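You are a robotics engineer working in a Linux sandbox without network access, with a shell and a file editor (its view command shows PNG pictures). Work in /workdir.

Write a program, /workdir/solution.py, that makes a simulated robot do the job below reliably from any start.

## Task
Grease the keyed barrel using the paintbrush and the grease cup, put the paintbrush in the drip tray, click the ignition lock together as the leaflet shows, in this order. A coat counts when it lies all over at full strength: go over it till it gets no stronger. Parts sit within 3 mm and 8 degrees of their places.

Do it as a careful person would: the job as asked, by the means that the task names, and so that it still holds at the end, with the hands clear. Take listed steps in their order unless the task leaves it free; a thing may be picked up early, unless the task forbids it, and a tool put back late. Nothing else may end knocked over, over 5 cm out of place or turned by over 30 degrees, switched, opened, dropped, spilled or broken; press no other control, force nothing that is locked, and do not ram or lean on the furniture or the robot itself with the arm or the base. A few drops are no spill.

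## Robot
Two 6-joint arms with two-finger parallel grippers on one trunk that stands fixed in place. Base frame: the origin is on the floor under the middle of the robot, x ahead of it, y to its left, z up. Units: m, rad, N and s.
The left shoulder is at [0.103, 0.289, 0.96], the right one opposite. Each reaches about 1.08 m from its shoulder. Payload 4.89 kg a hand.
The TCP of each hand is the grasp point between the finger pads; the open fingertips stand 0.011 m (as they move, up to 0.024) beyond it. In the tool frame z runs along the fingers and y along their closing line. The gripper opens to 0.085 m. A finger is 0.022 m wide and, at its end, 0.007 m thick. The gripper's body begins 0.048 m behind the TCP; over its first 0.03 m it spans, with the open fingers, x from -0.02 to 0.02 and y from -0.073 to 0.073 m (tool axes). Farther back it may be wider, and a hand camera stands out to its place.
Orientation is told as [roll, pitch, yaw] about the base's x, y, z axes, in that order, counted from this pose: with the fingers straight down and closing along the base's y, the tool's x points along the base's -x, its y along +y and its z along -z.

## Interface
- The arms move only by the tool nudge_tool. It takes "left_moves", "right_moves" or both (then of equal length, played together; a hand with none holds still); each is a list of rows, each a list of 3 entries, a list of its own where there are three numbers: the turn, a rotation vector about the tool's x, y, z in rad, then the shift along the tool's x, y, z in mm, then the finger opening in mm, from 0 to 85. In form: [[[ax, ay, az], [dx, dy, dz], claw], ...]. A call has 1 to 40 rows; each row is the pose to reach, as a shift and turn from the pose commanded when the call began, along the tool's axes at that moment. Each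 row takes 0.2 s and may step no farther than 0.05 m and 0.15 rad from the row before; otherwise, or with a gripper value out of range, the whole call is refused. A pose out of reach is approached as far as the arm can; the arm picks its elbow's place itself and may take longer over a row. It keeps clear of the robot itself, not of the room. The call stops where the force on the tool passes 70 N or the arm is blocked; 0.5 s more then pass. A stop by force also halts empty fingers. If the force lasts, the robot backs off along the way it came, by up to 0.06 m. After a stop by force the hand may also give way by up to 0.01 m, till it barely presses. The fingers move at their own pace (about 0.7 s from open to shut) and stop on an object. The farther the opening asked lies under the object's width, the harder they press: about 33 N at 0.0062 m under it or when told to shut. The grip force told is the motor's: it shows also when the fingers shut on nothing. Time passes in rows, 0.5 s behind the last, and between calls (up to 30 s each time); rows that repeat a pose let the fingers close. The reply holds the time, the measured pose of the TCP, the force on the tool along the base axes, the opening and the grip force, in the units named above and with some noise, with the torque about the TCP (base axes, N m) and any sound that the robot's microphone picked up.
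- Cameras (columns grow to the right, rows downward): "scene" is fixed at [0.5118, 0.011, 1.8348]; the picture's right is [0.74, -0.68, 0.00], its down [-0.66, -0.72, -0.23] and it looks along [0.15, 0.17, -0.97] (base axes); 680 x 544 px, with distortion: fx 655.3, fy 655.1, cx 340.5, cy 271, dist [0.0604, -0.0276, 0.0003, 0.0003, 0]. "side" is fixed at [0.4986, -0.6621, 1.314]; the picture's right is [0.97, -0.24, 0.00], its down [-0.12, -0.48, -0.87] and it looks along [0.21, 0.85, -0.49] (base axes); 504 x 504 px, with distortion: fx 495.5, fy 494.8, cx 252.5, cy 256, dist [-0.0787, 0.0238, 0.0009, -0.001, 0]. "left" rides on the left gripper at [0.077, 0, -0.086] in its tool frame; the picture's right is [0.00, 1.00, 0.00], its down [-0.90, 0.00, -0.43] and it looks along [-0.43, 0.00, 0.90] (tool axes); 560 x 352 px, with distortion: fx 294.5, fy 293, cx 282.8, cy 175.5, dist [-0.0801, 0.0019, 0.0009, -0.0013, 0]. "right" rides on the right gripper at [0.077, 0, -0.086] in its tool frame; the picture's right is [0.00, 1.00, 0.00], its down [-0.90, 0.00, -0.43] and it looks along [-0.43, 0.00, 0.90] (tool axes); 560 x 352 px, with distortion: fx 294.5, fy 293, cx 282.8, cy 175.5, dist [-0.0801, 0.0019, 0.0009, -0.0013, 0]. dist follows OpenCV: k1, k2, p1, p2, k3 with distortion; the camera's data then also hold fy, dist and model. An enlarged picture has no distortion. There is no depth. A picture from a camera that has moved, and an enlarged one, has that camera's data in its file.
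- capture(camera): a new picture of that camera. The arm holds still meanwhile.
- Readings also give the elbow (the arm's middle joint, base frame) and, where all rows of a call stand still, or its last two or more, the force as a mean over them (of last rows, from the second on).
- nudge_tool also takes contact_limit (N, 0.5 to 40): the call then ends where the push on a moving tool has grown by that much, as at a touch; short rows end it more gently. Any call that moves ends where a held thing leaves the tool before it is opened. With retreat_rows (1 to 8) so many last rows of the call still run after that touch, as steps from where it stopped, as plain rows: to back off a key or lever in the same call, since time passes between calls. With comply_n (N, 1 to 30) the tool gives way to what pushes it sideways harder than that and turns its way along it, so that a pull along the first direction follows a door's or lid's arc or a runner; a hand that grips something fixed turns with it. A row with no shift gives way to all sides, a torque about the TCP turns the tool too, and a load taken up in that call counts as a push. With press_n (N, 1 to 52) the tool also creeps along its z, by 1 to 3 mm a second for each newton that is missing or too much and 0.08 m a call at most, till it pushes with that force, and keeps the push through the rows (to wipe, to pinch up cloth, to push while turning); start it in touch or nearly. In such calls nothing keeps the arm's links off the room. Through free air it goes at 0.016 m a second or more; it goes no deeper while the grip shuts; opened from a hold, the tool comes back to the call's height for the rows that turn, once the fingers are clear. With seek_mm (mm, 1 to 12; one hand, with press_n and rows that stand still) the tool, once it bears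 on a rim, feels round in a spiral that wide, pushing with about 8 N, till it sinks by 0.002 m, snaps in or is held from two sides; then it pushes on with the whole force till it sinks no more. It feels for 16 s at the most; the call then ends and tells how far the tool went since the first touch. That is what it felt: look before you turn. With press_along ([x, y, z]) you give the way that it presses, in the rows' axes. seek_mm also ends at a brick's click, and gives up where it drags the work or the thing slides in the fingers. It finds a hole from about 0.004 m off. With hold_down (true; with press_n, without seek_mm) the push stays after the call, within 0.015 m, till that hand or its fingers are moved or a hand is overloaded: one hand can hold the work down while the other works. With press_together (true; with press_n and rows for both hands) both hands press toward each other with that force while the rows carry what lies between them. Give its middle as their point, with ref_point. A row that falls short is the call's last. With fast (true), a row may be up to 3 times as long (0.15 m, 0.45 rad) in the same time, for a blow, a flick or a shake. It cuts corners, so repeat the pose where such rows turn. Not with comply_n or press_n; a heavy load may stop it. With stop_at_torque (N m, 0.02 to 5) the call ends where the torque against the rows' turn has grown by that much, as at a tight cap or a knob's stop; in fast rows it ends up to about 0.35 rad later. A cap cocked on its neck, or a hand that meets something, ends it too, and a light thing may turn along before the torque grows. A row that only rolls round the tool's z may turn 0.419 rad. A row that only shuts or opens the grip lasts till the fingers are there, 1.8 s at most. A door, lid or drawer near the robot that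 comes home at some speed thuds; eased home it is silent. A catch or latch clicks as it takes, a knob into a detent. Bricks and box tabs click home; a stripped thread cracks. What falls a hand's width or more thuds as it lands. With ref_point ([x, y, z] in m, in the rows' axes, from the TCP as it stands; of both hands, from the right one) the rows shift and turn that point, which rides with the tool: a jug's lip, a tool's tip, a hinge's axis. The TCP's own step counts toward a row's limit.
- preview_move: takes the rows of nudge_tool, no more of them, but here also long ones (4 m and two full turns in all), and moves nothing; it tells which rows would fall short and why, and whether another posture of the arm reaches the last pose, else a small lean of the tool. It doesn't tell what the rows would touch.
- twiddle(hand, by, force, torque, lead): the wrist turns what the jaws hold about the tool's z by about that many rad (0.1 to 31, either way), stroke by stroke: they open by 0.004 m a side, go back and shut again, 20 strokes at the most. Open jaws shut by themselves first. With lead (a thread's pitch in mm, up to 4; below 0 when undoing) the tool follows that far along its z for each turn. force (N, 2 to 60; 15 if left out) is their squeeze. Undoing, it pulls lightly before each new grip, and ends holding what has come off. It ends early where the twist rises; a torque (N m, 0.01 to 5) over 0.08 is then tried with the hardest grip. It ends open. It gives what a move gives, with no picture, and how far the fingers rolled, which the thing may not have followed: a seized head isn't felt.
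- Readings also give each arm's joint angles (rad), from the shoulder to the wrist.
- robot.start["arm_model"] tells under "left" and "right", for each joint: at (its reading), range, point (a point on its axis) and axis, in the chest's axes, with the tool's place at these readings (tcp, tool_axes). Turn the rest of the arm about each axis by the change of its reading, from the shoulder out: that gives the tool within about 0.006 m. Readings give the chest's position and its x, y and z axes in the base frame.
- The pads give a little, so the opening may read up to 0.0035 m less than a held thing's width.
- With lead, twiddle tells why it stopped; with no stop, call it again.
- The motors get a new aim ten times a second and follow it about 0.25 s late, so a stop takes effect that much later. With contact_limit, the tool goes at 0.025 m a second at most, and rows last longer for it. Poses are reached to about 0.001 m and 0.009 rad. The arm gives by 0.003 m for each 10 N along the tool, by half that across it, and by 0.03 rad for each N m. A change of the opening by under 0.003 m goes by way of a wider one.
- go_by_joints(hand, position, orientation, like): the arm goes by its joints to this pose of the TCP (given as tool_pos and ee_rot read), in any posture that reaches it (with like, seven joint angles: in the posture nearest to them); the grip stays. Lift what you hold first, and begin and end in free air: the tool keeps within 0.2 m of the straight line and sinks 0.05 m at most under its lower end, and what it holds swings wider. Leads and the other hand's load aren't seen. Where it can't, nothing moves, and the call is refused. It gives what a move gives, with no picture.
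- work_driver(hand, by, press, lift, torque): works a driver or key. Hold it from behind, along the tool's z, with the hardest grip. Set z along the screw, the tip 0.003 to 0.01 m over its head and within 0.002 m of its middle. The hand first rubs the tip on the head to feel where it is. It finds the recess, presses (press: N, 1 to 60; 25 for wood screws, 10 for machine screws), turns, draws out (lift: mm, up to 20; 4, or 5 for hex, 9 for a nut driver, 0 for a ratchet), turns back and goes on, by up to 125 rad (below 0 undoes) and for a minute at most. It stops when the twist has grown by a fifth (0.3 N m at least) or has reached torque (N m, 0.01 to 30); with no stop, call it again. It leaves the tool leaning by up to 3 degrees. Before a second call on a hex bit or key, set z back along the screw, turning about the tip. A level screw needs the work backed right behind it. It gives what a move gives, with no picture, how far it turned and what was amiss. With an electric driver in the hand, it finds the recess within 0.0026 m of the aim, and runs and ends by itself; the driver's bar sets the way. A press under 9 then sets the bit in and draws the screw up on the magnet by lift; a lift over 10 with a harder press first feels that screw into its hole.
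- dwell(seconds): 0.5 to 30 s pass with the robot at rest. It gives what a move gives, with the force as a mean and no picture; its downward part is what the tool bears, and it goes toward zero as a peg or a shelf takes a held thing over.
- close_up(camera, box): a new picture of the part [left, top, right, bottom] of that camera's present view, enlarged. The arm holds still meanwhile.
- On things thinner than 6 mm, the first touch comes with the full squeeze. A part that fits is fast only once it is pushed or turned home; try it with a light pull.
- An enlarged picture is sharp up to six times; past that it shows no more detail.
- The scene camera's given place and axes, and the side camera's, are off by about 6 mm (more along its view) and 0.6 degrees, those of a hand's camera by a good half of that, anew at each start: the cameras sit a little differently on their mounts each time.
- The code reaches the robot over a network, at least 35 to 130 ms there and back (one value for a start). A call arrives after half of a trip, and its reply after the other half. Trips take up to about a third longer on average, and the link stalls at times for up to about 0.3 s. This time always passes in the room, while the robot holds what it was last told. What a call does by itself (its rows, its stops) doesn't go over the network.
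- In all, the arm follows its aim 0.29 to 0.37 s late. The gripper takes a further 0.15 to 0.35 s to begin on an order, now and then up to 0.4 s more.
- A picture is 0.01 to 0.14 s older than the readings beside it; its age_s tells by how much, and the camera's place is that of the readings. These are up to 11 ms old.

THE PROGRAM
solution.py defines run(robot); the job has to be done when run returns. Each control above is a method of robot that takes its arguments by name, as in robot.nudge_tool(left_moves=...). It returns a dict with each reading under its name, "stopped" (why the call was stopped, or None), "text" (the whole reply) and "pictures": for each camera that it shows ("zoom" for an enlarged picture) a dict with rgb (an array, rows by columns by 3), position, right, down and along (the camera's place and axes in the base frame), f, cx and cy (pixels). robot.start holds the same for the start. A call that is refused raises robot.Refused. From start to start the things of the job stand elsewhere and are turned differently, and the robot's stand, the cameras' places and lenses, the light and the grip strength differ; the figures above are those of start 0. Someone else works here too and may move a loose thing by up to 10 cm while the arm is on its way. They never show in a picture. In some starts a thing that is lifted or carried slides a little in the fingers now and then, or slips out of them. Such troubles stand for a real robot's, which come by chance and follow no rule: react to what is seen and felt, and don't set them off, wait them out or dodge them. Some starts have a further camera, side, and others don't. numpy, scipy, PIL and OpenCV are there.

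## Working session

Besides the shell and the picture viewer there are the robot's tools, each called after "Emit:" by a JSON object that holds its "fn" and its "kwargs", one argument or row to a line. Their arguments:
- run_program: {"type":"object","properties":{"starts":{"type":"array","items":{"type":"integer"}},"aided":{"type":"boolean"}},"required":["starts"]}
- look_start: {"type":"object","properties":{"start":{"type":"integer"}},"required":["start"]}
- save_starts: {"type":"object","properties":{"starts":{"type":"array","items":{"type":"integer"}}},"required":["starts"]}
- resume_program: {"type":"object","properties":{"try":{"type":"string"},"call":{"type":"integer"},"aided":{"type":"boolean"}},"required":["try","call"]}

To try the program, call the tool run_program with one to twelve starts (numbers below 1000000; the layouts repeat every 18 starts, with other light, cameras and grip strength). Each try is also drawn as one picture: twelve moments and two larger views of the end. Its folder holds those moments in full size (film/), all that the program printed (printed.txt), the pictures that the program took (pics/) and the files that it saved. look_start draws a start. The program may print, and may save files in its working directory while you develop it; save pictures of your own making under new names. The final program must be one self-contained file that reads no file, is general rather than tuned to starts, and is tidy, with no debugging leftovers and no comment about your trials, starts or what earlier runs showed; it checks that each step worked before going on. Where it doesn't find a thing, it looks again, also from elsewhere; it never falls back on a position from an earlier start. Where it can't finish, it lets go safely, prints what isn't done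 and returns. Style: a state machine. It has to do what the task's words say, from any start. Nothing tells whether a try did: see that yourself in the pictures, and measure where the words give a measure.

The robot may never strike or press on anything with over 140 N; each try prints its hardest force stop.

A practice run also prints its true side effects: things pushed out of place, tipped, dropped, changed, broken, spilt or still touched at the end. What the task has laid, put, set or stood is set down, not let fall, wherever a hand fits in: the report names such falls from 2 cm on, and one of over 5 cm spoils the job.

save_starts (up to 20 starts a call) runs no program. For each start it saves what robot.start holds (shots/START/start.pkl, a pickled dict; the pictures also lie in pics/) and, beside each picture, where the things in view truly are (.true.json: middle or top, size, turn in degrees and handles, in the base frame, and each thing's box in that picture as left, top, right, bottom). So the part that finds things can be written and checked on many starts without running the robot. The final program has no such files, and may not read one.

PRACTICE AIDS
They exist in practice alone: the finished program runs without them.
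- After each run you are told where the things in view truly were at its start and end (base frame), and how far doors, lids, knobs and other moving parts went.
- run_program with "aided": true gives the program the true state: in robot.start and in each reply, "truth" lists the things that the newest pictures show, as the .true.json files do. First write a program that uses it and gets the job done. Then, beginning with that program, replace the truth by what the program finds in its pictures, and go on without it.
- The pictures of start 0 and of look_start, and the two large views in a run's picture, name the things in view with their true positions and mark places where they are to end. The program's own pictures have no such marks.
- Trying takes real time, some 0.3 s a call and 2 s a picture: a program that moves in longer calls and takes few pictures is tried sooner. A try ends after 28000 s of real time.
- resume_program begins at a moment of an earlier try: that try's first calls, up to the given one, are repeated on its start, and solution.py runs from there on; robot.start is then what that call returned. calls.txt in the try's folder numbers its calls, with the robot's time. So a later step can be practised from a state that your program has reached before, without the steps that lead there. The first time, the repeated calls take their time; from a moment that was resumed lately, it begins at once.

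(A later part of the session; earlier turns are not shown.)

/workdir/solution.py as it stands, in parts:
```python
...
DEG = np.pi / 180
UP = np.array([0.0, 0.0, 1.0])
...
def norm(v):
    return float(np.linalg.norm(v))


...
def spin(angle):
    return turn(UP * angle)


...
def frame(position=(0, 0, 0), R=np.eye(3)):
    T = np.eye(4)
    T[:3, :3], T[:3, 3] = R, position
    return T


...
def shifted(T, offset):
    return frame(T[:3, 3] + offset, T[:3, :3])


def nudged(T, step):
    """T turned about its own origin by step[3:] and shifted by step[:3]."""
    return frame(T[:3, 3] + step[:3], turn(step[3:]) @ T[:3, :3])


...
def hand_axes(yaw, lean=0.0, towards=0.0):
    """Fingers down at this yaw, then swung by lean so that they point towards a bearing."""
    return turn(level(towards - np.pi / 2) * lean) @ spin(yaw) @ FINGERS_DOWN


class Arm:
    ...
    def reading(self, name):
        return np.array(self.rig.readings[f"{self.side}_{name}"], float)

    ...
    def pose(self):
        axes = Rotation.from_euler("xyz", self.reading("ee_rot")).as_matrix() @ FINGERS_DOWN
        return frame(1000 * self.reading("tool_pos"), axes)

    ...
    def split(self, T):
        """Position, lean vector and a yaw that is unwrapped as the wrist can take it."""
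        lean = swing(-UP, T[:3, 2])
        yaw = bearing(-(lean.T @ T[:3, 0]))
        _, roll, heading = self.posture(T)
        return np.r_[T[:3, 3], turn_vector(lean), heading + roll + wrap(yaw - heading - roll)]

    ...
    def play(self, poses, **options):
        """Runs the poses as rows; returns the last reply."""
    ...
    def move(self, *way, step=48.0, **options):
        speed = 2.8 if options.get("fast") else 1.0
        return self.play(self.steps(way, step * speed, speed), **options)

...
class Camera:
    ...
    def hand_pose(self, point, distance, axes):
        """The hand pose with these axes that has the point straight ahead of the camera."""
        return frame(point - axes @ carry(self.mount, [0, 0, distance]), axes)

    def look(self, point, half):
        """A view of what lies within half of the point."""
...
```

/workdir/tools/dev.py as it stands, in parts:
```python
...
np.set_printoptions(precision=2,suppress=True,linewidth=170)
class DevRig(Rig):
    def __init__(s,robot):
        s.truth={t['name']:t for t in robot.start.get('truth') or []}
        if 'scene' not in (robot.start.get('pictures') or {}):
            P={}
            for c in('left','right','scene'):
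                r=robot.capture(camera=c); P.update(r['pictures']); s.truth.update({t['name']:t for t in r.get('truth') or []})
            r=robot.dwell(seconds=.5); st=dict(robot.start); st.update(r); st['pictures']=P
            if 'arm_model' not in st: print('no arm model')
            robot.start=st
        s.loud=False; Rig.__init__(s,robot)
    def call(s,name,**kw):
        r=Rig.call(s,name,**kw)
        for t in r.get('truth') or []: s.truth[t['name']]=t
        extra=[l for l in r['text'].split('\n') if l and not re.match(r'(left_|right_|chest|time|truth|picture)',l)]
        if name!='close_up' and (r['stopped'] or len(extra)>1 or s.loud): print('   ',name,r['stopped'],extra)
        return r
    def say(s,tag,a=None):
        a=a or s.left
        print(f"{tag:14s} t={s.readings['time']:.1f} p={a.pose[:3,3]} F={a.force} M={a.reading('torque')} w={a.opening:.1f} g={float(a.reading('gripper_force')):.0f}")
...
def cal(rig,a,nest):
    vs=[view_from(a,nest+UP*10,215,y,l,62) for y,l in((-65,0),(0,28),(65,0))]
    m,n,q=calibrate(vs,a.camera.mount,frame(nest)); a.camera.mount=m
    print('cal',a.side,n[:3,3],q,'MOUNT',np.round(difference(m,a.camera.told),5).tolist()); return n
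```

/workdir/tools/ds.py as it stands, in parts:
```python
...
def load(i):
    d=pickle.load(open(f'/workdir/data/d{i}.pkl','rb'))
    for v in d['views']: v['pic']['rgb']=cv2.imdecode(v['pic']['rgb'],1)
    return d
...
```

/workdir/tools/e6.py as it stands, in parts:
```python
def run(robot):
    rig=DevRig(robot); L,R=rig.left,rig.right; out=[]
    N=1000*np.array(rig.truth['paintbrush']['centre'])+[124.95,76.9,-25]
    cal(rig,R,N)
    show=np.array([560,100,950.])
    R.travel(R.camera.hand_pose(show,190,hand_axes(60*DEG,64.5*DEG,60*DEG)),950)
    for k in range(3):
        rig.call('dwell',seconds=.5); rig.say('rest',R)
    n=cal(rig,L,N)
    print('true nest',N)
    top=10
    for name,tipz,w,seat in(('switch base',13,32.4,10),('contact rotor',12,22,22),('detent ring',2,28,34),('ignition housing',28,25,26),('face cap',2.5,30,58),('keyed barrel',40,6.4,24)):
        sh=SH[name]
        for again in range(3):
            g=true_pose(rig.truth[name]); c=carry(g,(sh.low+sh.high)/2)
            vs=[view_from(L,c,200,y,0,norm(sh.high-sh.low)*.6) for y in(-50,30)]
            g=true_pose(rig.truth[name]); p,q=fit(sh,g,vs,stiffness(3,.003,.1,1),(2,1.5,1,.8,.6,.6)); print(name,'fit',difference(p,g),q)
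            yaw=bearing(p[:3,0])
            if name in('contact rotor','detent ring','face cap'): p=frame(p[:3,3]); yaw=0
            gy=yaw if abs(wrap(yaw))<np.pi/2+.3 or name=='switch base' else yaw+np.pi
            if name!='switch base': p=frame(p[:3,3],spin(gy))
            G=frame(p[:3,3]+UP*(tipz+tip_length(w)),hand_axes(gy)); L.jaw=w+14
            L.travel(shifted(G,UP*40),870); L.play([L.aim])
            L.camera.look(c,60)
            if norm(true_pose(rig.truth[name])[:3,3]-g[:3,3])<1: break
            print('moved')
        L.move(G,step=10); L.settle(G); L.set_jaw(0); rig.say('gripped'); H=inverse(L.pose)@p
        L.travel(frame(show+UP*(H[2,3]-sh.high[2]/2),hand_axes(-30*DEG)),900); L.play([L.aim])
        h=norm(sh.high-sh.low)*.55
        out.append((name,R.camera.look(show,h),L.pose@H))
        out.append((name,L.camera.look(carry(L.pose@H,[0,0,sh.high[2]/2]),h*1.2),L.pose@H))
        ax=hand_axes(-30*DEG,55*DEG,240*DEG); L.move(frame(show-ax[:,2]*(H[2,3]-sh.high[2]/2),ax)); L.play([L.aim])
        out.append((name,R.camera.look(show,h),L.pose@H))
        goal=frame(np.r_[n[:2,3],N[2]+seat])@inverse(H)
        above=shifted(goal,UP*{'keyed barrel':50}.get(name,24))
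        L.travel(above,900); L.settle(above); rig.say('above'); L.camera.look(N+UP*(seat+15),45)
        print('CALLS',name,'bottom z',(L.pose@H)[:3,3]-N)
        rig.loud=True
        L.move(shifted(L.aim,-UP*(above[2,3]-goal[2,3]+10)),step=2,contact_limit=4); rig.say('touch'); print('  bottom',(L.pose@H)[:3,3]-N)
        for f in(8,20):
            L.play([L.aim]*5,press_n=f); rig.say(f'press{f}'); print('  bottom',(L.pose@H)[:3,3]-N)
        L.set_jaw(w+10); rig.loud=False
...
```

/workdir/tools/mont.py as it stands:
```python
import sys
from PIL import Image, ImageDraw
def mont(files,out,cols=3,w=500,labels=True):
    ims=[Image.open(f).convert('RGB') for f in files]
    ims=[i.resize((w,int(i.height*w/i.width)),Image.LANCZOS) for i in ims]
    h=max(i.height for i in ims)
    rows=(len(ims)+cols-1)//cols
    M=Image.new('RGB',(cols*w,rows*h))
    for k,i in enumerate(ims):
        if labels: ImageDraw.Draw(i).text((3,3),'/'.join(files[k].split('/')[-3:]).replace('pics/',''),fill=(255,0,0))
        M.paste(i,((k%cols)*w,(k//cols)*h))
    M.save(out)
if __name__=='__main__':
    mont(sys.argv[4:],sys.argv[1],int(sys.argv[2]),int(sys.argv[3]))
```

```bash
cd /workdir; grep -v "joints allow" runs/019_start16/printed.txt | head -50; ls runs/019_start16/pics/*zoom.png; cat runs/019_start16/calls.txt | tail -60 | cut -c1-100 | tr '\n' ';'
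```

```text
cal right [765.66 -17.09 739.09] 0.6024412937910301 MOUNT [-0.31325, -0.94156, -1.38891, 0.00036, 0.00141, -0.00101]
rest           t=18.3 p=[520.7  32.  981.3] F=[ 0.9 -0.3  0. ] M=[ 0.   -0.01 -0.02] w=85.3 g=0
rest           t=19.4 p=[520.7  32.  981.3] F=[ 0.3 -0.9  0.9] M=[-0.01 -0.01  0.01] w=85.3 g=0
rest           t=20.5 p=[520.7  32.  981.3] F=[-0.4  0.1 -0.5] M=[ 0.   -0.02  0.02] w=85.3 g=0
cal left [766.24 -17.46 739.71] 0.5914579887218195 MOUNT [-2.74191, 4.23272, 1.38547, -0.00337, -0.00106, 0.00232]
true nest [765.95 -17.1  740.  ]
switch base fit [ 0.05  0.6  -0.78  0.   -0.   -0.  ] 0.5437542745763689
gripped        t=53.8 p=[895.2 175.6 775.6] F=[ 0.1 -0.1  0.4] M=[-0.03 -0.01  0.04] w=32.0 g=35
above          t=69.4 p=[766.7 -17.2 810.1] F=[-0.1 -0.7 -0.6] M=[ 0.   -0.01 -0.03] w=32.0 g=35
CALLS switch base bottom z [ 0.22  0.17 33.72]
touch          t=73.1 p=[767.5 -17.6 785.5] F=[-0.3  0.1  0.3] M=[-0.01 -0.01  0.01] w=32.0 g=35
  bottom [ 1.02 -0.23  9.12]
press8         t=74.9 p=[767.6 -17.7 785.4] F=[-2.2  1.6  7.5] M=[ 0.04  0.08 -0.02] w=32.0 g=35
  bottom [ 1.05 -0.33  9.02]
press20        t=76.6 p=[767.6 -17.8 785.3] F=[-4.8  3.2 20.6] M=[0.1  0.13 0.01] w=32.0 g=35
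  bottom [ 1.16 -0.43  8.92]
  truth {'name': 'switch base', 'centre': [0.759, -0.018, 0.762], 'size': [0.032, 0.047, 0.024], 'yaw': -90.0, 'tilt': 0, 'foot_top_z': [0.75, 0.774]}
contact rotor fit [ 0.8   0.21 -0.65  0.   -0.    0.  ] 0.6342217090446342
gripped        t=96.7 p=[637.6 117.9 775.9] F=[ 0.  -1.3  0.5] M=[0.01 0.01 0.01] w=21.4 g=35
above          t=109.7 p=[765.9 -16.5 822.4] F=[1.4 0.2 0.5] M=[ 0.    0.03 -0.01] w=21.4 g=34
CALLS contact rotor bottom z [ 0.12  0.94 45.85]
touch          t=113.3 p=[765.3 -16.  799.7] F=[0.3 0.  0.3] M=[ 0.01 -0.02 -0.02] w=21.4 g=35
  bottom [-0.48  1.44 23.15]
press8         t=115.0 p=[765.7 -16.2 799.5] F=[-1.3 -0.7  6.9] M=[ 0.04  0.06 -0.02] w=21.4 g=35
  bottom [-0.01  1.24 22.95]
press20        t=116.7 p=[766.  -16.8 799. ] F=[-0.8  1.6 20.5] M=[0.1  0.05 0.01] w=21.4 g=35
  bottom [ 0.47  0.64 22.45]
  truth {'name': 'contact rotor', 'centre': [0.766, -0.017, 0.773], 'size': [0.022, 0.022, 0.018], 'yaw': -79.0, 'tilt': 0, 'foot_top_z': [0.764, 0.782]}
detent ring fit [ 0.19  0.08 -0.34  0.   -0.    0.  ] 0.5966537460979756
Traceback (most recent call last):
  File "solution.py", line 569, in call
    reply = getattr(self.robot, name)(**arguments)
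Refused: row 1 steps farther than a row can; nothing moved

The above exception was the direct cause of the following exception:

Traceback (most recent call last):
  File "solution.py", line 641, in run
    L.move(G,step=10); L.settle(G); L.set_jaw(0); rig.say('gripped'); H=inverse(L.pose)@p
                       ~~~~~~~~^^^
  File "solution.py", line 214, in settle
runs/019_start16/pics/003_zoom.png
runs/019_start16/pics/007_zoom.png
runs/019_start16/pics/011_zoom.png
runs/019_start16/pics/020_zoom.png
runs/019_start16/pics/024_zoom.png
runs/019_start16/pics/027_zoom.png
runs/019_start16/pics/031_zoom.png
runs/019_start16/pics/034_zoom.png
runs/019_start16/pics/038_zoom.png
runs/019_start16/pics/048_zoom.png
runs/019_start16/pics/049_zoom.png
runs/019_start16/pics/052_zoom.png
runs/019_start16/pics/058_zoom.png
runs/019_start16/pics/066_zoom.png
runs/019_start16/pics/070_zoom.png
runs/019_start16/pics/073_zoom.png
runs/019_start16/pics/077_zoom.png
runs/019_start16/pics/086_zoom.png
runs/019_start16/pics/087_zoom.png
runs/019_start16/pics/091_zoom.png
runs/019_start16/pics/097_zoom.png
runs/019_start16/pics/104_zoom.png
runs/019_start16/pics/108_zoom.png
runs/019_start16/pics/111_zoom.png
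runs/019_start16/pics/115_zoom.png
37 58.5 s nudge_tool;38 59.5 s nudge_tool;39 59.6 s close_up;40 59.7 s close_up;41 62.0 s nudge_tool;42 62.9 s nudge_tool;43 63.0 s close_up;44 66.6 s nudge_tool;45 67.5 s nudge_tool;46 68.4 s nudge_tool;47 69.4 s nudge_tool;48 69.5 s close_up;49 73.1 s nudge_tool;50 74.9 s nudge_tool;51 76.6 s nudge_tool;52 78.4 s nudge_tool;53 79.9 s nudge_tool;54 80.0 s close_up;55 83.0 s nudge_tool;56 83.9 s nudge_tool;57 84.0 s close_up;58 87.0 s nudge_tool;59 87.9 s nudge_tool;60 88.0 s close_up;61 89.8 s nudge_tool;62 90.7 s nudge_tool;63 90.8 s close_up;64 92.6 s nudge_tool;65 93.5 s nudge_tool;66 94.4 s nudge_tool;67 95.4 s nudge_tool;68 96.7 s nudge_tool;69 99.0 s nudge_tool;70 100.0 s nudge_tool;71 100.1 s close_up;72 100.2 s close_up;73 102.3 s nudge_tool;74 103.2 s nudge_tool;75 103.3 s close_up;76 106.9 s nudge_tool;77 107.8 s nudge_tool;78 108.8 s nudge_tool;79 109.7 s nudge_tool;80 109.8 s close_up;81 113.3 s nudge_tool;82 115.0 s nudge_tool;83 116.7 s nudge_tool;84 118.5 s nudge_tool;85 120.0 s nudge_tool;86 120.1 s close_up;87 123.3 s nudge_tool;88 124.2 s nudge_tool;89 124.3 s close_up;90 127.5 s nudge_tool;91 128.4 s nudge_tool;92 128.5 s close_up;93 129.8 s nudge_tool;94 130.7 s nudge_tool;95 130.8 s close_up;96 131.7 s nudge_tool;
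```

```bash
cd /workdir; python - <<'E'
import pickle
d=pickle.load(open('data/d16.pkl','rb')); am=d['start']['arm_model']
s=open('tools/dev.py').read()
import numpy as np, json
def j(x): return {k:j(v) for k,v in x.items()} if isinstance(x,dict) else (np.array(x).tolist() if not isinstance(x,str) else x)
s=s.replace("print('no arm model')","st['arm_model']=ARM_MODEL").replace("class DevRig","ARM_MODEL=%r\nclass DevRig"%j(am))
s=s.replace("(left_|right_|chest|time|truth|picture)","(left_|right_|chest|time|truth|picture|left joints|right joints)").replace("len(extra)>1 or s.loud","extra")
open('tools/dev.py','w').write(s)
s=open('tools/e6.py').read()
s=s.replace(s[s.index("    cal(rig,R,N)"):s.index("    top=10")],'''    show=np.array([560,100,950.]); PK=frame([400,-560,1020],hand_axes(-20*DEG))
    R.camera.mount=nudged(R.camera.told,np.array([-0.31325, -0.94156, -1.38891, 0.00036, 0.00141, -0.00101]))
    L.camera.mount=nudged(L.camera.told,np.array([-2.74191, 4.23272, 1.38547, -0.00337, -0.00106, 0.00232])); n=frame([766.24,-17.46,739.71])
    R.move(PK,fast=True)
''').replace("('switch base',13,32.4,10),('contact rotor',12,22,22),","")
s=s.replace("        h=norm(sh.high-sh.low)*.55\n","        h=norm(sh.high-sh.low)*.55; R.move(R.camera.hand_pose(show,190,hand_axes(60*DEG,64.5*DEG,60*DEG)),fast=True); R.play([R.aim]*2)\n")
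s=s.replace("        goal=frame(np.r_","        R.move(PK,fast=True)\n        goal=frame(np.r_")
open('tools/e6.py','w').write(s)
E
cat src/*.py tools/dev.py tools/e6.py > solution.py; cd runs/019_start16/pics; python /workdir/tools/mont.py /workdir/tmp/a.png 3 600 048_zoom.png 049_zoom.png 052_zoom.png 058_zoom.png 066_zoom.png 086_zoom.png 087_zoom.png 091_zoom.png 104_zoom.png
```

```text
(no output)
```

Emit:
{"fn": "resume_program", "kwargs": {
  "try": "019_start16",
  "call": 85,
  "aided": true
}}

```text
start 16: the program ran to its end; ended at 310 s after 142 calls; force stops 0; side effects: none; picture: runs/020_start16/film.png
truly, at the start (base frame, m): paintbrush middle [0.641, -0.094, 0.765], turned 90.0 degrees; keyed barrel middle [0.586, -0.191, 0.77], turned 143.0 degrees; grease cup middle [0.762, -0.186, 0.766], turned -69.0 degrees; drip tray top [0.882, -0.112, 0.744], turned -90.0 degrees; switch base middle [0.896, 0.167, 0.752], turned 8.0 degrees; contact rotor middle [0.637, 0.118, 0.749], turned -79.0 degrees; detent ring middle [0.581, 0.008, 0.744], turned -166.0 degrees; ignition housing middle [0.834, 0.09, 0.769], turned 37.0 degrees; face cap middle [0.587, 0.106, 0.745], turned 5.0 degrees
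truly, at the end (base frame, m): paintbrush middle [0.641, -0.094, 0.765], turned 90.0 degrees; keyed barrel middle [0.766, -0.017, 0.808], turned 90.0 degrees; grease cup middle [0.762, -0.186, 0.766], turned -69.0 degrees; drip tray top [0.882, -0.112, 0.744], turned -90.0 degrees; switch base middle [0.758, -0.017, 0.762], turned -89.0 degrees; contact rotor middle [0.766, -0.017, 0.773], turned -77.0 degrees; detent ring middle [0.766, -0.017, 0.778], turned -164.0 degrees; ignition housing middle [0.766, -0.017, 0.79], turned 99.0 degrees; face cap middle [0.766, -0.017, 0.808], turned 0.0 degrees; drip tray middle [0.882, -0.112, 0.747], turned -90.0 degrees; ignition lock leaflet middle [1.061, -0.024, 0.873], turned -81.0 degrees; black lever middle [0.866, 0.301, 0.759], turned -90.0 degrees; red lever middle [0.928, 0.301, 0.759], turned -90.0 degrees; blue lever middle [0.99, 0.301, 0.759], turned -90.0 degrees; lever key middle [1.036, 0.293, 0.784], turned -90.0 degrees; white lever middle [0.866, 0.377, 0.759], turned -90.0 degrees
[ 0.67  0.16  0.07 -0.   -0.   -0.  ] 0.5450759109031508
moved
face cap fit [ 0.81  0.36  0.02  0.   -0.   -0.  ] 0.53085176781715
gripped        t=236.3 p=[609.8 202.9 765.2] F=[-0.4 -1.  -0.6] M=[ 0.04 -0.05  0.  ] w=29.9 g=35
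above          t=255.0 p=[766.1 -17.  847.9] F=[-0.5 -0.8  0.1] M=[ 0.   -0.03  0.01] w=29.9 g=35
CALLS face cap bottom z [ 0.21 -0.26 82.21]
    nudge_tool stopped in row 9 (left hand): the force on the tool changed by as much as was asked; the commanded pose now lies on the row's line, as far along as the tool got ["stopped in row 9 (left hand): the force on the tool changed by as much as was asked; the commanded pose now lies on the row's line, as far along as the tool got"]
touch          t=257.5 p=[765.4 -16.8 836. ] F=[ 0.7 -0.2 -0.3] M=[ 0.01  0.01 -0.02] w=29.9 g=35
  bottom [-0.55 -0.06 70.31]
press8         t=259.3 p=[765.6 -16.9 833.4] F=[ 0.4 -0.7  2. ] M=[ 0.    0.02 -0.02] w=29.9 g=35
  bottom [-0.22 -0.26 67.72]
    nudge_tool None ['heard: snap']
press20        t=261.0 p=[766.3 -17.  826. ] F=[ 0.4 -0.5 17.2] M=[-0.02 -0.03  0.  ] w=29.9 g=35
  bottom [ 0.56 -0.36 60.32]
  truth {'name': 'face cap', 'centre': [0.766, -0.017, 0.808], 'size': [0.03, 0.03, 0.011], 'yaw': 0.0, 'tilt': 0, 'foot_top_z': [0.803, 0.814]}
keyed barrel fit [ 0.42 -0.06 -0.43 -0.   -0.    0.08] 0.43709194694066317
gripped        t=281.4 p=[ 586.4 -191.3  803.9] F=[ 0.6  0.  -0.6] M=[ 0.    0.02 -0.01] w=6.3 g=33
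above          t=300.3 p=[765.8 -17.6 877.7] F=[ 0.  -0.4 -0.1] M=[ 0.01 -0.03  0.  ] w=6.3 g=34
CALLS keyed barrel bottom z [ 0.19 -0.39 73.87]
    nudge_tool stopped in row 11 (left hand): the force on the tool changed by as much as was asked; the commanded pose now lies on the row's line, as far along as the tool got ["stopped in row 11 (left hand): the force on the tool changed by as much as was asked; the commanded pose now lies on the row's line, as far along as the tool got"]
touch          t=303.2 p=[765.5 -17.2 860.7] F=[ 0.9 -0.1 -2.6] M=[-0.04  0.03  0.03] w=6.3 g=33
  bottom [-0.24  0.01 56.87]
press8         t=304.9 p=[765.6 -17.1 856.5] F=[-0.8  0.4  5.7] M=[0.04 0.02 0.  ] w=6.3 g=33
  bottom [-0.21 -0.01 52.67]
    nudge_tool None ['heard: snap']
press20        t=306.7 p=[765.8 -17.7 846.6] F=[-0.3  1.8 16.1] M=[ 0.08  0.09 -0.03] w=6.3 g=34
  bottom [ 0.06 -0.62 42.77]
  truth {'name': 'keyed barrel', 'centre': [0.766, -0.017, 0.808], 'size': [0.015, 0.024, 0.059], 'yaw': 90.0, 'tilt': 0, 'foot_top_z': [0.779, 0.838]}
```

View /workdir/tmp/a.png

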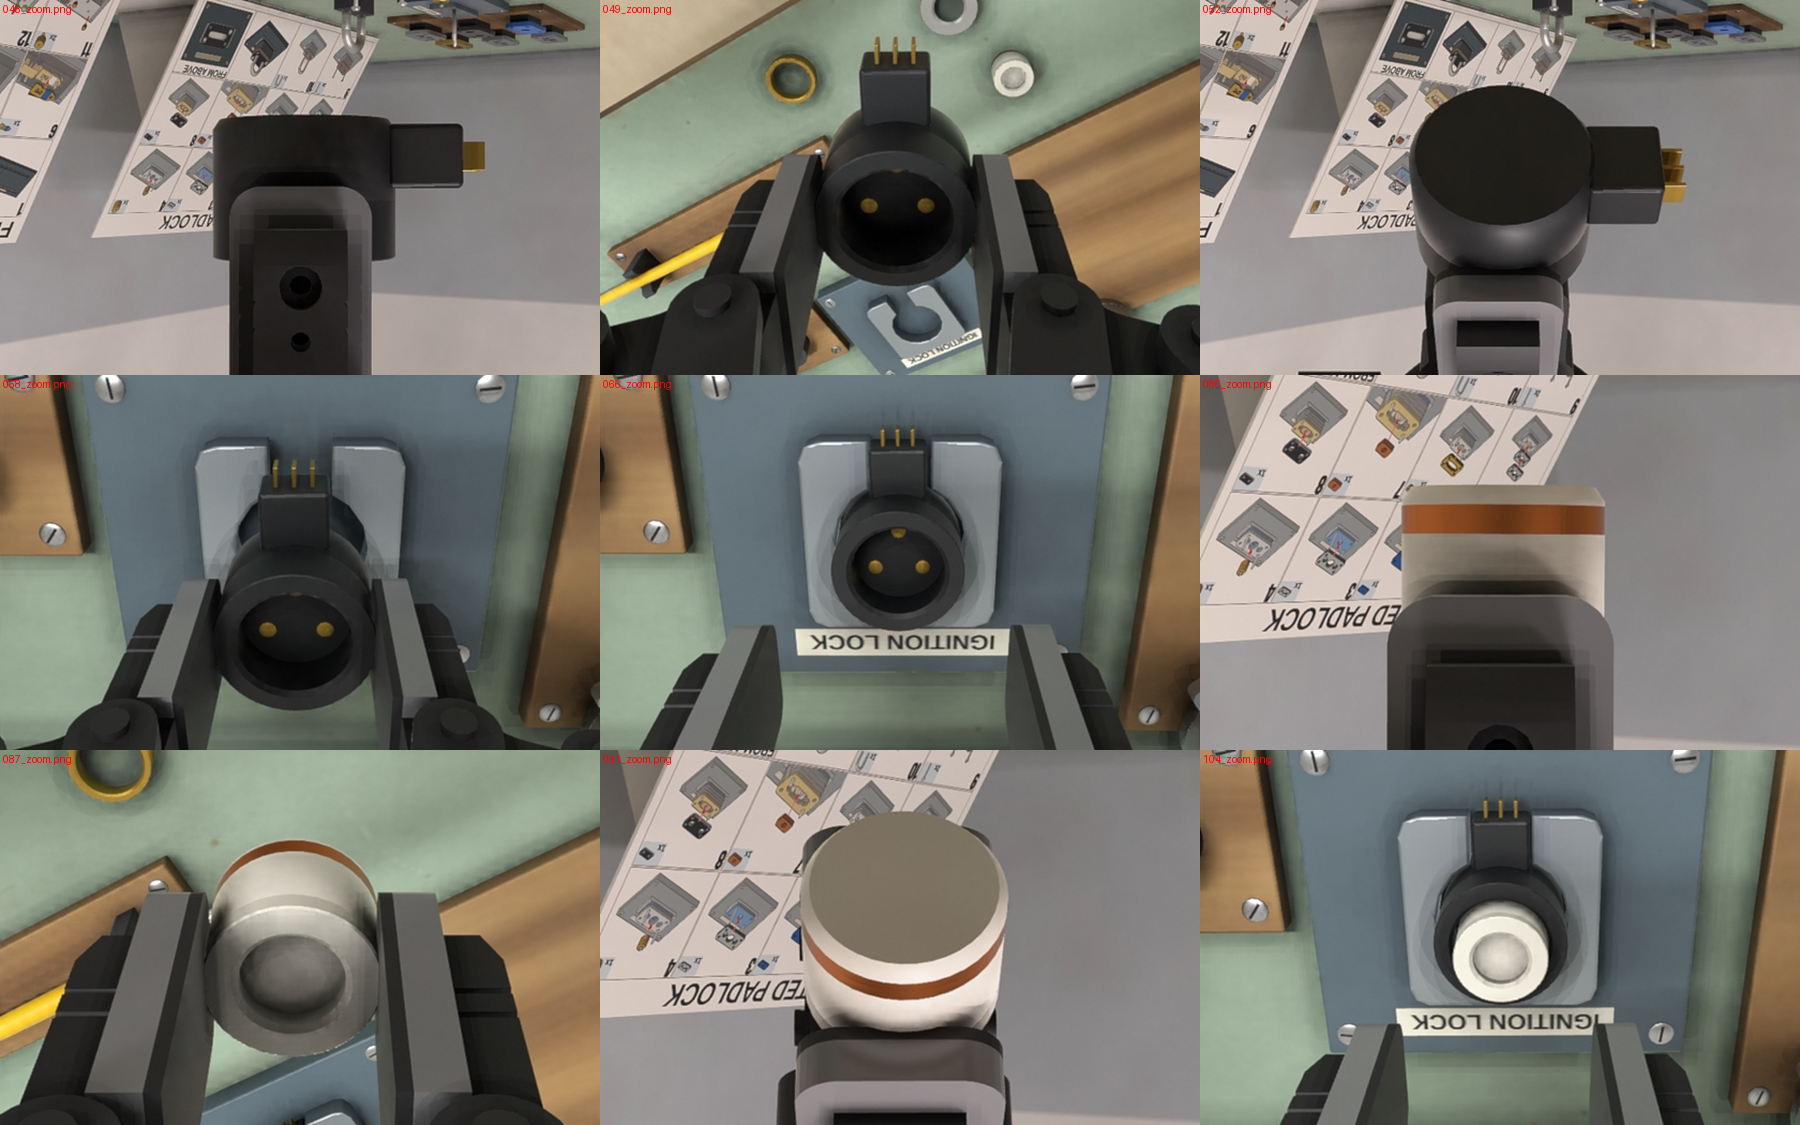

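```bash
cd /workdir; cut -c1-190 runs/020_start16/printed.txt | head -36; cp runs/020_start16/out.pkl data/side16.pkl; cd runs/020_start16/pics; ls *zoom.png | tr '\n' ' '; grep close_up ../calls.txt | tail -42 | tr '\n' ';'
```

```text
detent ring fit [ 0.08  0.05 -0.42  0.   -0.   -0.  ] 0.6062467785347646
gripped        t=138.0 p=[581.    7.9 765.6] F=[ 0.1  0.1 -0.7] M=[-0.02  0.02  0.  ] w=26.9 g=35
above          t=155.7 p=[766.3 -17.8 823.8] F=[-0.3  0.2  0.4] M=[-0.02  0.02  0.02] w=26.9 g=35
CALLS detent ring bottom z [ 0.46 -0.5  57.78]
    nudge_tool stopped in row 13 (left hand): the force on the tool changed by as much as was asked; the commanded pose now lies on the row's line, as far along as the tool got ["stopped in 
touch          t=158.9 p=[764.9 -18.7 805.1] F=[-0.3  0.2  1.5] M=[ 0.   -0.02  0.03] w=26.9 g=35
  bottom [-0.94 -1.4  39.08]
press8         t=160.7 p=[765.3 -18.6 804.7] F=[-1.7  0.4  8.1] M=[0.1  0.07 0.02] w=26.9 g=35
  bottom [-0.49 -1.28 38.68]
press20        t=162.4 p=[765.9 -19.  797.5] F=[-0.3  0.9 10.8] M=[ 0.08 -0.02 -0.02] w=27.2 g=35
  bottom [ 0.16 -1.65 31.48]
  truth {'name': 'detent ring', 'centre': [0.765, -0.018, 0.778], 'size': [0.028, 0.028, 0.008], 'yaw': -165.0, 'tilt': 0, 'foot_top_z': [0.774, 0.782]}
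ignition housing fit [ 0.5  -0.2  -0.98 -0.    0.   -0.01] 0.37503509020444786
gripped        t=182.3 p=[834.5  89.3 799. ] F=[ 0.3 -1.  -0.5] M=[ 0.01 -0.02  0.  ] w=23.9 g=35
above          t=199.4 p=[766.8 -17.6 841.9] F=[ 0.4  0.3 -1.3] M=[0.   0.01 0.02] w=23.7 g=34
CALLS ignition housing bottom z [ 0.29  0.11 49.93]
    nudge_tool stopped in row 13 (left hand): the force on the tool changed by as much as was asked; the commanded pose now lies on the row's line, as far along as the tool got ['heard: snap
touch          t=202.8 p=[767.4 -18.2 820.5] F=[-0.6  0.3 -1.2] M=[0.01 0.01 0.  ] w=23.7 g=35
  bottom [ 0.79 -0.48 28.53]
press8         t=204.5 p=[767.6 -18.3 820.2] F=[-2.2  2.1  7.2] M=[ 0.08  0.1  -0.05] w=23.7 g=34
  bottom [ 1.09 -0.53 28.23]
press20        t=206.2 p=[768.4 -18.4 817.6] F=[-1.9  2.9 15. ] M=[ 0.11  0.09 -0.1 ] w=23.7 g=35
  bottom [ 2.15 -0.63 25.63]
  truth {'name': 'ignition housing', 'centre': [0.767, -0.017, 0.79], 'size': [0.064, 0.039, 0.042], 'yaw': 99.0, 'tilt': 0, 'foot_top_z': [0.769, 0.811]}
face cap fit [ 0.67  0.16  0.07 -0.   -0.   -0.  ] 0.5450759109031508
moved
face cap fit [ 0.81  0.36  0.02  0.   -0.   -0.  ] 0.53085176781715
gripped        t=236.3 p=[609.8 202.9 765.2] F=[-0.4 -1.  -0.6] M=[ 0.04 -0.05  0.  ] w=29.9 g=35
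above          t=255.0 p=[766.1 -17.  847.9] F=[-0.5 -0.8  0.1] M=[ 0.   -0.03  0.01] w=29.9 g=35
CALLS face cap bottom z [ 0.21 -0.26 82.21]
    nudge_tool stopped in row 9 (left hand): the force on the tool changed by as much as was asked; the commanded pose now lies on the row's line, as far along as the tool got ["stopped in r
touch          t=257.5 p=[765.4 -16.8 836. ] F=[ 0.7 -0.2 -0.3] M=[ 0.01  0.01 -0.02] w=29.9 g=35
  bottom [-0.55 -0.06 70.31]
press8         t=259.3 p=[765.6 -16.9 833.4] F=[ 0.4 -0.7  2. ] M=[ 0.    0.02 -0.02] w=29.9 g=35
  bottom [-0.22 -0.26 67.72]
    nudge_tool None ['heard: snap']
113_zoom.png 116_zoom.png 120_zoom.png 129_zoom.png 130_zoom.png 134_zoom.png 139_zoom.png 146_zoom.png 150_zoom.png 153_zoom.png 157_zoom.png 166_zoom.png 167_zoom.png 170_zoom.png 175_zoom.png 182_zoom.png 185_zoom.png 188_zoom.png 191_zoom.png 195_zoom.png 198_zoom.png 201_zoom.png 210_zoom.png 211_zoom.png 214_zoom.png 221_zoom.png 227_zoom.png 231_zoom.png 234_zoom.png 237_zoom.png 246_zoom.png 247_zoom.png 250_zoom.png 256_zoom.png 262_zoom.png 57 83.2 s close_up;60 87.1 s close_up;63 89.9 s close_up;71 99.1 s close_up;72 99.2 s close_up;75 102.4 s close_up;80 108.8 s close_up;93 126.8 s close_up;96 130.8 s close_up;99 133.5 s close_up;107 144.8 s close_up;108 144.9 s close_up;111 148.2 s close_up;116 155.8 s close_up;122 165.8 s close_up;125 169.8 s close_up;128 173.8 s close_up;131 177.8 s close_up;139 189.5 s close_up;140 189.6 s close_up;143 192.8 s close_up;147 199.5 s close_up;153 210.0 s close_up;156 213.8 s close_up;159 218.0 s close_up;162 220.8 s close_up;165 224.8 s close_up;168 228.8 s close_up;171 231.8 s close_up;179 243.2 s close_up;180 243.3 s close_up;183 246.5 s close_up;189 255.1 s close_up;195 264.8 s close_up;198 269.2 s close_up;201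 273.2 s close_up;204 277.4 s close_up;212 289.4 s close_up;213 289.5 s close_up;216 292.7 s close_up;221 300.4 s close_up;227 310.1 s close_up;
```

```bash
cd /workdir/runs/020_start16/pics; python /workdir/tools/mont.py /workdir/tmp/a.png 4 490 {129,130,134,146,166,167,170,182,210,211,214,227,246,247,250,262}_zoom.png
```

```text
(no output)
```

View /workdir/tmp/a.png

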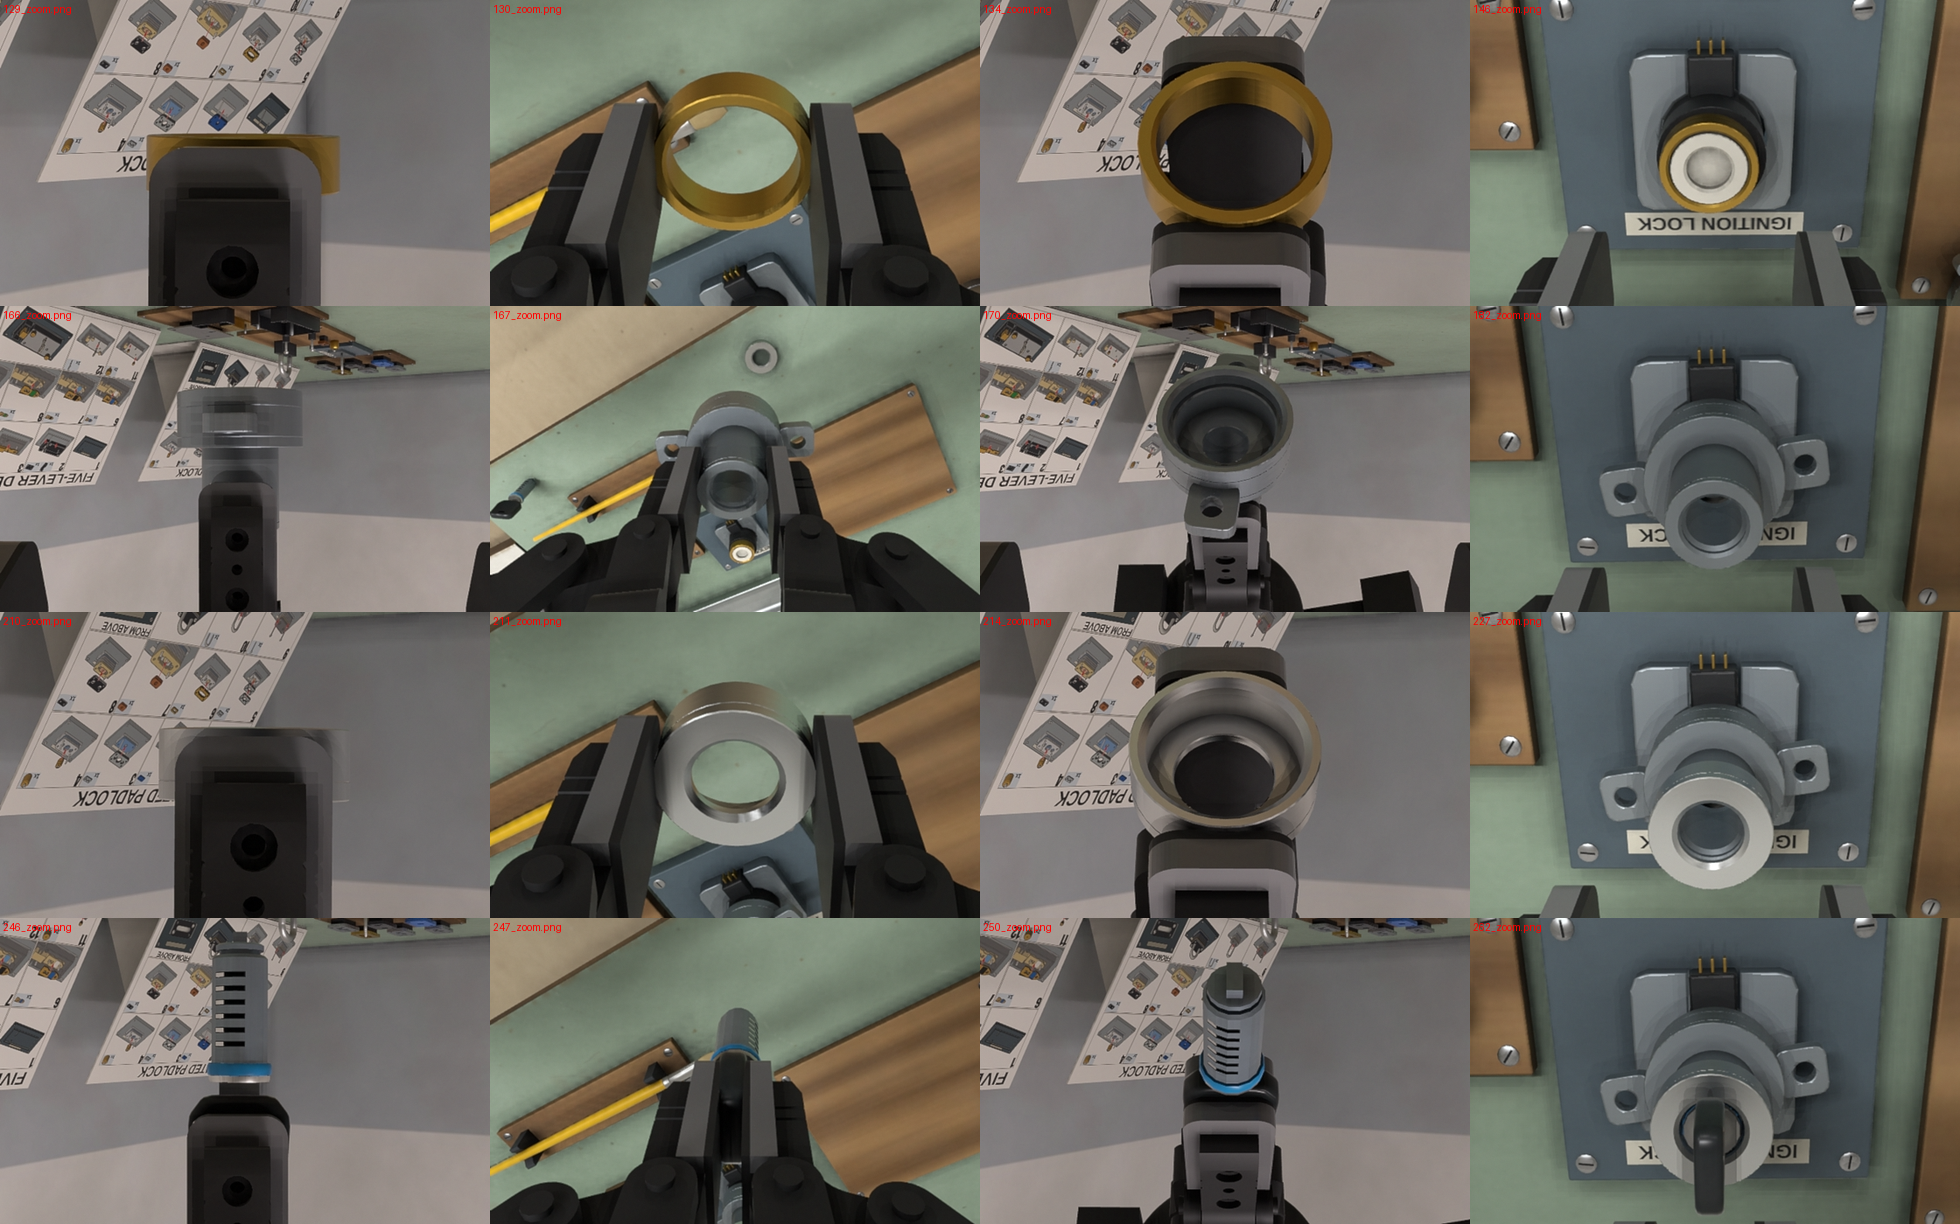

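```bash
cd /workdir; python - <<'E'
s=open('tools/dev.py').read()
s=s.replace("print('   ',name,r['stopped'],extra)","print('   ',name,[e[:60] for e in extra])")
s+='''
def tr(rig,name,cam=None):
    rig.scene.look(1000*np.array(rig.truth[name]['centre']),80) if cam is None else cam.look(1000*np.array(rig.truth[name]['centre']),60)
    t=rig.truth[name]; return f"{name}: c={t['centre']} yaw={t['yaw']} tilt={t['tilt']} z={t['foot_top_z']}"
'''
open('tools/dev.py','w').write(s)
E
cat > tools/e7.py <<'E'
def run(robot):
    rig=DevRig(robot); L,R=rig.left,rig.right; L.jaw=0; nm='ignition housing'
    def st(tag): rig.say(tag); print('      ',tr(rig,nm,L.camera),tr(rig,'switch base',L.camera)[-40:],round(L.split(L.pose)[6]/DEG,1))
    st('start'); T=L.pose
    for z in(832,828,826,824,823,822,821,820,819):
        L.move(frame([T[0,3]-.5,T[1,3]+.3,z],T[:3,:3]),step=3); st(f'z{z}')
    L.move(shifted(L.aim,UP*2)); st('up2')
    for a in(-5,-10,-20,0):
        L.move(frame(L.aim[:3,3],spin(a*DEG)@T[:3,:3])); st(f'yaw{a}')
    L.move(shifted(L.aim,UP*4)); st('up6')
    L.move(shifted(L.aim,UP*6)); st('up12')
E
cat src/*.py tools/dev.py tools/e7.py > solution.py
```

```text
(no output)
```

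Emit:
{"fn": "resume_program", "kwargs": {
  "try": "020_start16",
  "call": 147,
  "aided": true
}}

```text
start 16: the program ran to its end; ended at 220 s after 54 calls; force stops 0; side effects: ig housing is still touched; picture: runs/021_start16/film.png
truly, at the start (base frame, m): paintbrush middle [0.641, -0.094, 0.765], turned 90.0 degrees; keyed barrel middle [0.586, -0.191, 0.77], turned 143.0 degrees; grease cup middle [0.762, -0.186, 0.766], turned -69.0 degrees; drip tray top [0.882, -0.112, 0.744], turned -90.0 degrees; switch base middle [0.896, 0.167, 0.752], turned 8.0 degrees; contact rotor middle [0.637, 0.118, 0.749], turned -79.0 degrees; detent ring middle [0.581, 0.008, 0.744], turned -166.0 degrees; ignition housing middle [0.834, 0.09, 0.769], turned 37.0 degrees; face cap middle [0.587, 0.106, 0.745], turned 5.0 degrees
truly, at the end (base frame, m): paintbrush middle [0.641, -0.094, 0.765], turned 90.0 degrees; keyed barrel middle [0.586, -0.191, 0.77], turned 143.0 degrees; grease cup middle [0.762, -0.186, 0.766], turned -69.0 degrees; drip tray top [0.882, -0.112, 0.744], turned -90.0 degrees; switch base middle [0.759, -0.017, 0.762], turned -90.0 degrees; contact rotor middle [0.766, -0.018, 0.773], turned -79.0 degrees; detent ring middle [0.766, -0.017, 0.778], turned -165.0 degrees; ignition housing middle [0.767, -0.018, 0.804], turned 95.0 degrees; face cap middle [0.587, 0.106, 0.745], turned 5.0 degrees; drip tray middle [0.882, -0.112, 0.747], turned -90.0 degrees; ignition lock leaflet middle [1.061, -0.024, 0.873], turned -81.0 degrees; black lever middle [0.866, 0.301, 0.759], turned -90.0 degrees; blue lever middle [0.99, 0.301, 0.759], turned -90.0 degrees; white lever middle [0.866, 0.377, 0.759], turned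 -90.0 degrees; lever key middle [1.036, 0.293, 0.784], turned -90.0 degrees; green lever middle [0.928, 0.377, 0.759], turned -90.0 degrees
774] -0.4
z822           t=207.7 p=[765.9 -17.2 821.9] F=[-0.3  0.3 -0.8] M=[-0.04  0.04  0.01] w=24.0 g=35
       ignition housing: c=[0.766, -0.017, 0.796] yaw=95.0 tilt=0 z=[0.775, 0.817]  0.762] yaw=-90.0 tilt=0 z=[0.75, 0.774] -0.4
z821           t=208.8 p=[766.1 -17.2 820.7] F=[-0.5  0.5 -0.3] M=[0.01 0.02 0.  ] w=24.0 g=35
       ignition housing: c=[0.766, -0.017, 0.795] yaw=95.0 tilt=0 z=[0.773, 0.816]  0.762] yaw=-90.0 tilt=0 z=[0.75, 0.774] -0.4
z820           t=210.0 p=[766.1 -17.2 820.3] F=[-0.1  0.1 -1.3] M=[ 0.02  0.02 -0.03] w=24.0 g=35
       ignition housing: c=[0.766, -0.017, 0.794] yaw=95.0 tilt=0 z=[0.773, 0.815]  0.762] yaw=-90.0 tilt=0 z=[0.75, 0.774] -0.4
z819           t=211.2 p=[767.1 -17.3 818.5] F=[-0.3 -0.2 -0.8] M=[-0.01  0.02 -0.02] w=24.0 g=35
       ignition housing: c=[0.767, -0.017, 0.793] yaw=95.0 tilt=0 z=[0.772, 0.814]  0.762] yaw=-90.0 tilt=0 z=[0.75, 0.774] -0.4
up2            t=212.3 p=[766.9 -17.2 820.6] F=[-1.  -0.7  0.3] M=[-0.02  0.01  0.  ] w=24.0 g=35
       ignition housing: c=[0.767, -0.017, 0.795] yaw=95.0 tilt=0 z=[0.773, 0.816]  0.762] yaw=-90.0 tilt=0 z=[0.75, 0.774] -0.4
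yaw-5          t=213.5 p=[766.9 -17.6 820. ] F=[ 0.2  0.2 -1.5] M=[ 0.01  0.04 -0.01] w=24.0 g=35
       ignition housing: c=[0.767, -0.017, 0.794] yaw=90.0 tilt=0 z=[0.773, 0.815]  0.762] yaw=-90.0 tilt=0 z=[0.75, 0.774] -5.4
yaw-10         t=214.6 p=[766.  -17.2 821.2] F=[ 0.1 -0.9 -1. ] M=[ 0.03  0.03 -0.03] w=24.0 g=34
       ignition housing: c=[0.766, -0.017, 0.795] yaw=85.0 tilt=0 z=[0.774, 0.816]  0.762] yaw=-90.0 tilt=0 z=[0.75, 0.774] -10.3
yaw-20         t=216.0 p=[766.  -17.2 820.1] F=[-0.2  0.3 -1. ] M=[0.02 0.   0.03] w=24.0 g=35
       ignition housing: c=[0.766, -0.017, 0.794] yaw=75.0 tilt=0 z=[0.773, 0.815]  0.762] yaw=-90.0 tilt=0 z=[0.75, 0.774] -20.3
yaw0           t=217.5 p=[766.9 -17.4 820.4] F=[ 0.5 -0.6 -0.3] M=[-0.02 -0.04 -0.01] w=24.0 g=35
       ignition housing: c=[0.767, -0.017, 0.794] yaw=95.0 tilt=0 z=[0.773, 0.815]  0.762] yaw=-90.0 tilt=0 z=[0.75, 0.774] -0.4
up6            t=218.7 p=[766.8 -18.4 824.1] F=[ 1.2  0.8 -1. ] M=[0.   0.01 0.01] w=24.0 g=34
       ignition housing: c=[0.767, -0.018, 0.798] yaw=95.0 tilt=0 z=[0.777, 0.819]  0.762] yaw=-90.0 tilt=0 z=[0.75, 0.774] -0.5
up12           t=219.9 p=[766.6 -18.3 830.2] F=[-0.6  0.2 -1.6] M=[ 0.    0.05 -0.02] w=24.0 g=35
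       ignition housing: c=[0.767, -0.018, 0.804] yaw=95.0 tilt=0 z=[0.783, 0.825]  0.762] yaw=-90.0 tilt=0 z=[0.75, 0.774] -0.5
```

```bash
cd /workdir; cut -c1-190 runs/021_start16/printed.txt | head -24
```

```text
start          t=200.4 p=[766.9 -17.4 837.6] F=[-1.   0.5 -0.7] M=[0.03 0.01 0.01] w=24.0 g=35
       ignition housing: c=[0.767, -0.017, 0.811] yaw=95.0 tilt=0 z=[0.79, 0.832]  0.762] yaw=-90.0 tilt=0 z=[0.75, 0.774] -0.4
z832           t=201.7 p=[765.9 -17.9 830.3] F=[ 0.7 -0.5 -1.8] M=[ 0.    0.01 -0.03] w=24.0 g=35
       ignition housing: c=[0.766, -0.018, 0.804] yaw=95.0 tilt=0 z=[0.783, 0.826]  0.762] yaw=-90.0 tilt=0 z=[0.75, 0.774] -0.4
z828           t=203.1 p=[766.  -18.  827.4] F=[-0.2  0.3 -0.9] M=[-0.02 -0.01 -0.01] w=24.0 g=34
       ignition housing: c=[0.766, -0.018, 0.801] yaw=95.0 tilt=0 z=[0.78, 0.823]  0.762] yaw=-90.0 tilt=0 z=[0.75, 0.774] -0.4
z826           t=204.2 p=[766.  -17.2 825.2] F=[ 0.6  0.5 -1.7] M=[-0.01  0.02  0.03] w=24.0 g=35
       ignition housing: c=[0.766, -0.017, 0.799] yaw=95.0 tilt=0 z=[0.778, 0.82]  0.762] yaw=-90.0 tilt=0 z=[0.75, 0.774] -0.4
z824           t=205.4 p=[765.9 -18.1 823.7] F=[-0.1 -0.1 -1. ] M=[ 0.04 -0.01  0.01] w=24.0 g=35
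       ignition housing: c=[0.766, -0.018, 0.797] yaw=95.0 tilt=0 z=[0.776, 0.818]  0.762] yaw=-90.0 tilt=0 z=[0.75, 0.774] -0.4
z823           t=206.5 p=[765.9 -18.1 823.6] F=[-0.4 -0.1 -0.7] M=[0. 0. 0.] w=24.0 g=35
       ignition housing: c=[0.766, -0.018, 0.797] yaw=95.0 tilt=0 z=[0.776, 0.818]  0.762] yaw=-90.0 tilt=0 z=[0.75, 0.774] -0.4
z822           t=207.7 p=[765.9 -17.2 821.9] F=[-0.3  0.3 -0.8] M=[-0.04  0.04  0.01] w=24.0 g=35
       ignition housing: c=[0.766, -0.017, 0.796] yaw=95.0 tilt=0 z=[0.775, 0.817]  0.762] yaw=-90.0 tilt=0 z=[0.75, 0.774] -0.4
z821           t=208.8 p=[766.1 -17.2 820.7] F=[-0.5  0.5 -0.3] M=[0.01 0.02 0.  ] w=24.0 g=35
       ignition housing: c=[0.766, -0.017, 0.795] yaw=95.0 tilt=0 z=[0.773, 0.816]  0.762] yaw=-90.0 tilt=0 z=[0.75, 0.774] -0.4
z820           t=210.0 p=[766.1 -17.2 820.3] F=[-0.1  0.1 -1.3] M=[ 0.02  0.02 -0.03] w=24.0 g=35
       ignition housing: c=[0.766, -0.017, 0.794] yaw=95.0 tilt=0 z=[0.773, 0.815]  0.762] yaw=-90.0 tilt=0 z=[0.75, 0.774] -0.4
z819           t=211.2 p=[767.1 -17.3 818.5] F=[-0.3 -0.2 -0.8] M=[-0.01  0.02 -0.02] w=24.0 g=35
       ignition housing: c=[0.767, -0.017, 0.793] yaw=95.0 tilt=0 z=[0.772, 0.814]  0.762] yaw=-90.0 tilt=0 z=[0.75, 0.774] -0.4
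up2            t=212.3 p=[766.9 -17.2 820.6] F=[-1.  -0.7  0.3] M=[-0.02  0.01  0.  ] w=24.0 g=35
       ignition housing: c=[0.767, -0.017, 0.795] yaw=95.0 tilt=0 z=[0.773, 0.816]  0.762] yaw=-90.0 tilt=0 z=[0.75, 0.774] -0.4
yaw-5          t=213.5 p=[766.9 -17.6 820. ] F=[ 0.2  0.2 -1.5] M=[ 0.01  0.04 -0.01] w=24.0 g=35
       ignition housing: c=[0.767, -0.017, 0.794] yaw=90.0 tilt=0 z=[0.773, 0.815]  0.762] yaw=-90.0 tilt=0 z=[0.75, 0.774] -5.4
```

```bash
cd /workdir; cat > tools/e7.py <<'E'
def run(robot):
    rig=DevRig(robot); L,R=rig.left,rig.right; L.jaw=0; nm='ignition housing'
    def st(tag):
        s=tr(rig,nm,L.camera); b=rig.truth['switch base']
        print(f"{tag:6s} {L.pose[:3,3]} F={L.force} Mz={L.reading('torque')[2]} w={L.opening:.1f} hand={L.split(L.pose)[6]/DEG:.1f}",s[18:],b['yaw'],b['foot_top_z'])
    st('start'); T=L.pose; off=T[2,3]-1000*rig.truth[nm]['foot_top_z'][0]
    for z in(776,773,772,771,770,769,768,767):
        L.move(frame([766.2,-17.3,z+off],spin(-5*DEG)@T[:3,:3]),step=3); st(f'z{z}')
    L.move(shifted(L.aim,UP*1.5)); st('up')
    for a in(-8,-12,-20,-5):
        L.move(frame(L.aim[:3,3],spin(a*DEG)@T[:3,:3])); st(f'yaw{a}')
    L.move(shifted(L.aim,UP*2)); st('up2')
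    L.move(shifted(L.aim,UP*4)); st('up6')
E
cat src/*.py tools/dev.py tools/e7.py > solution.py
```

```text
(no output)
```

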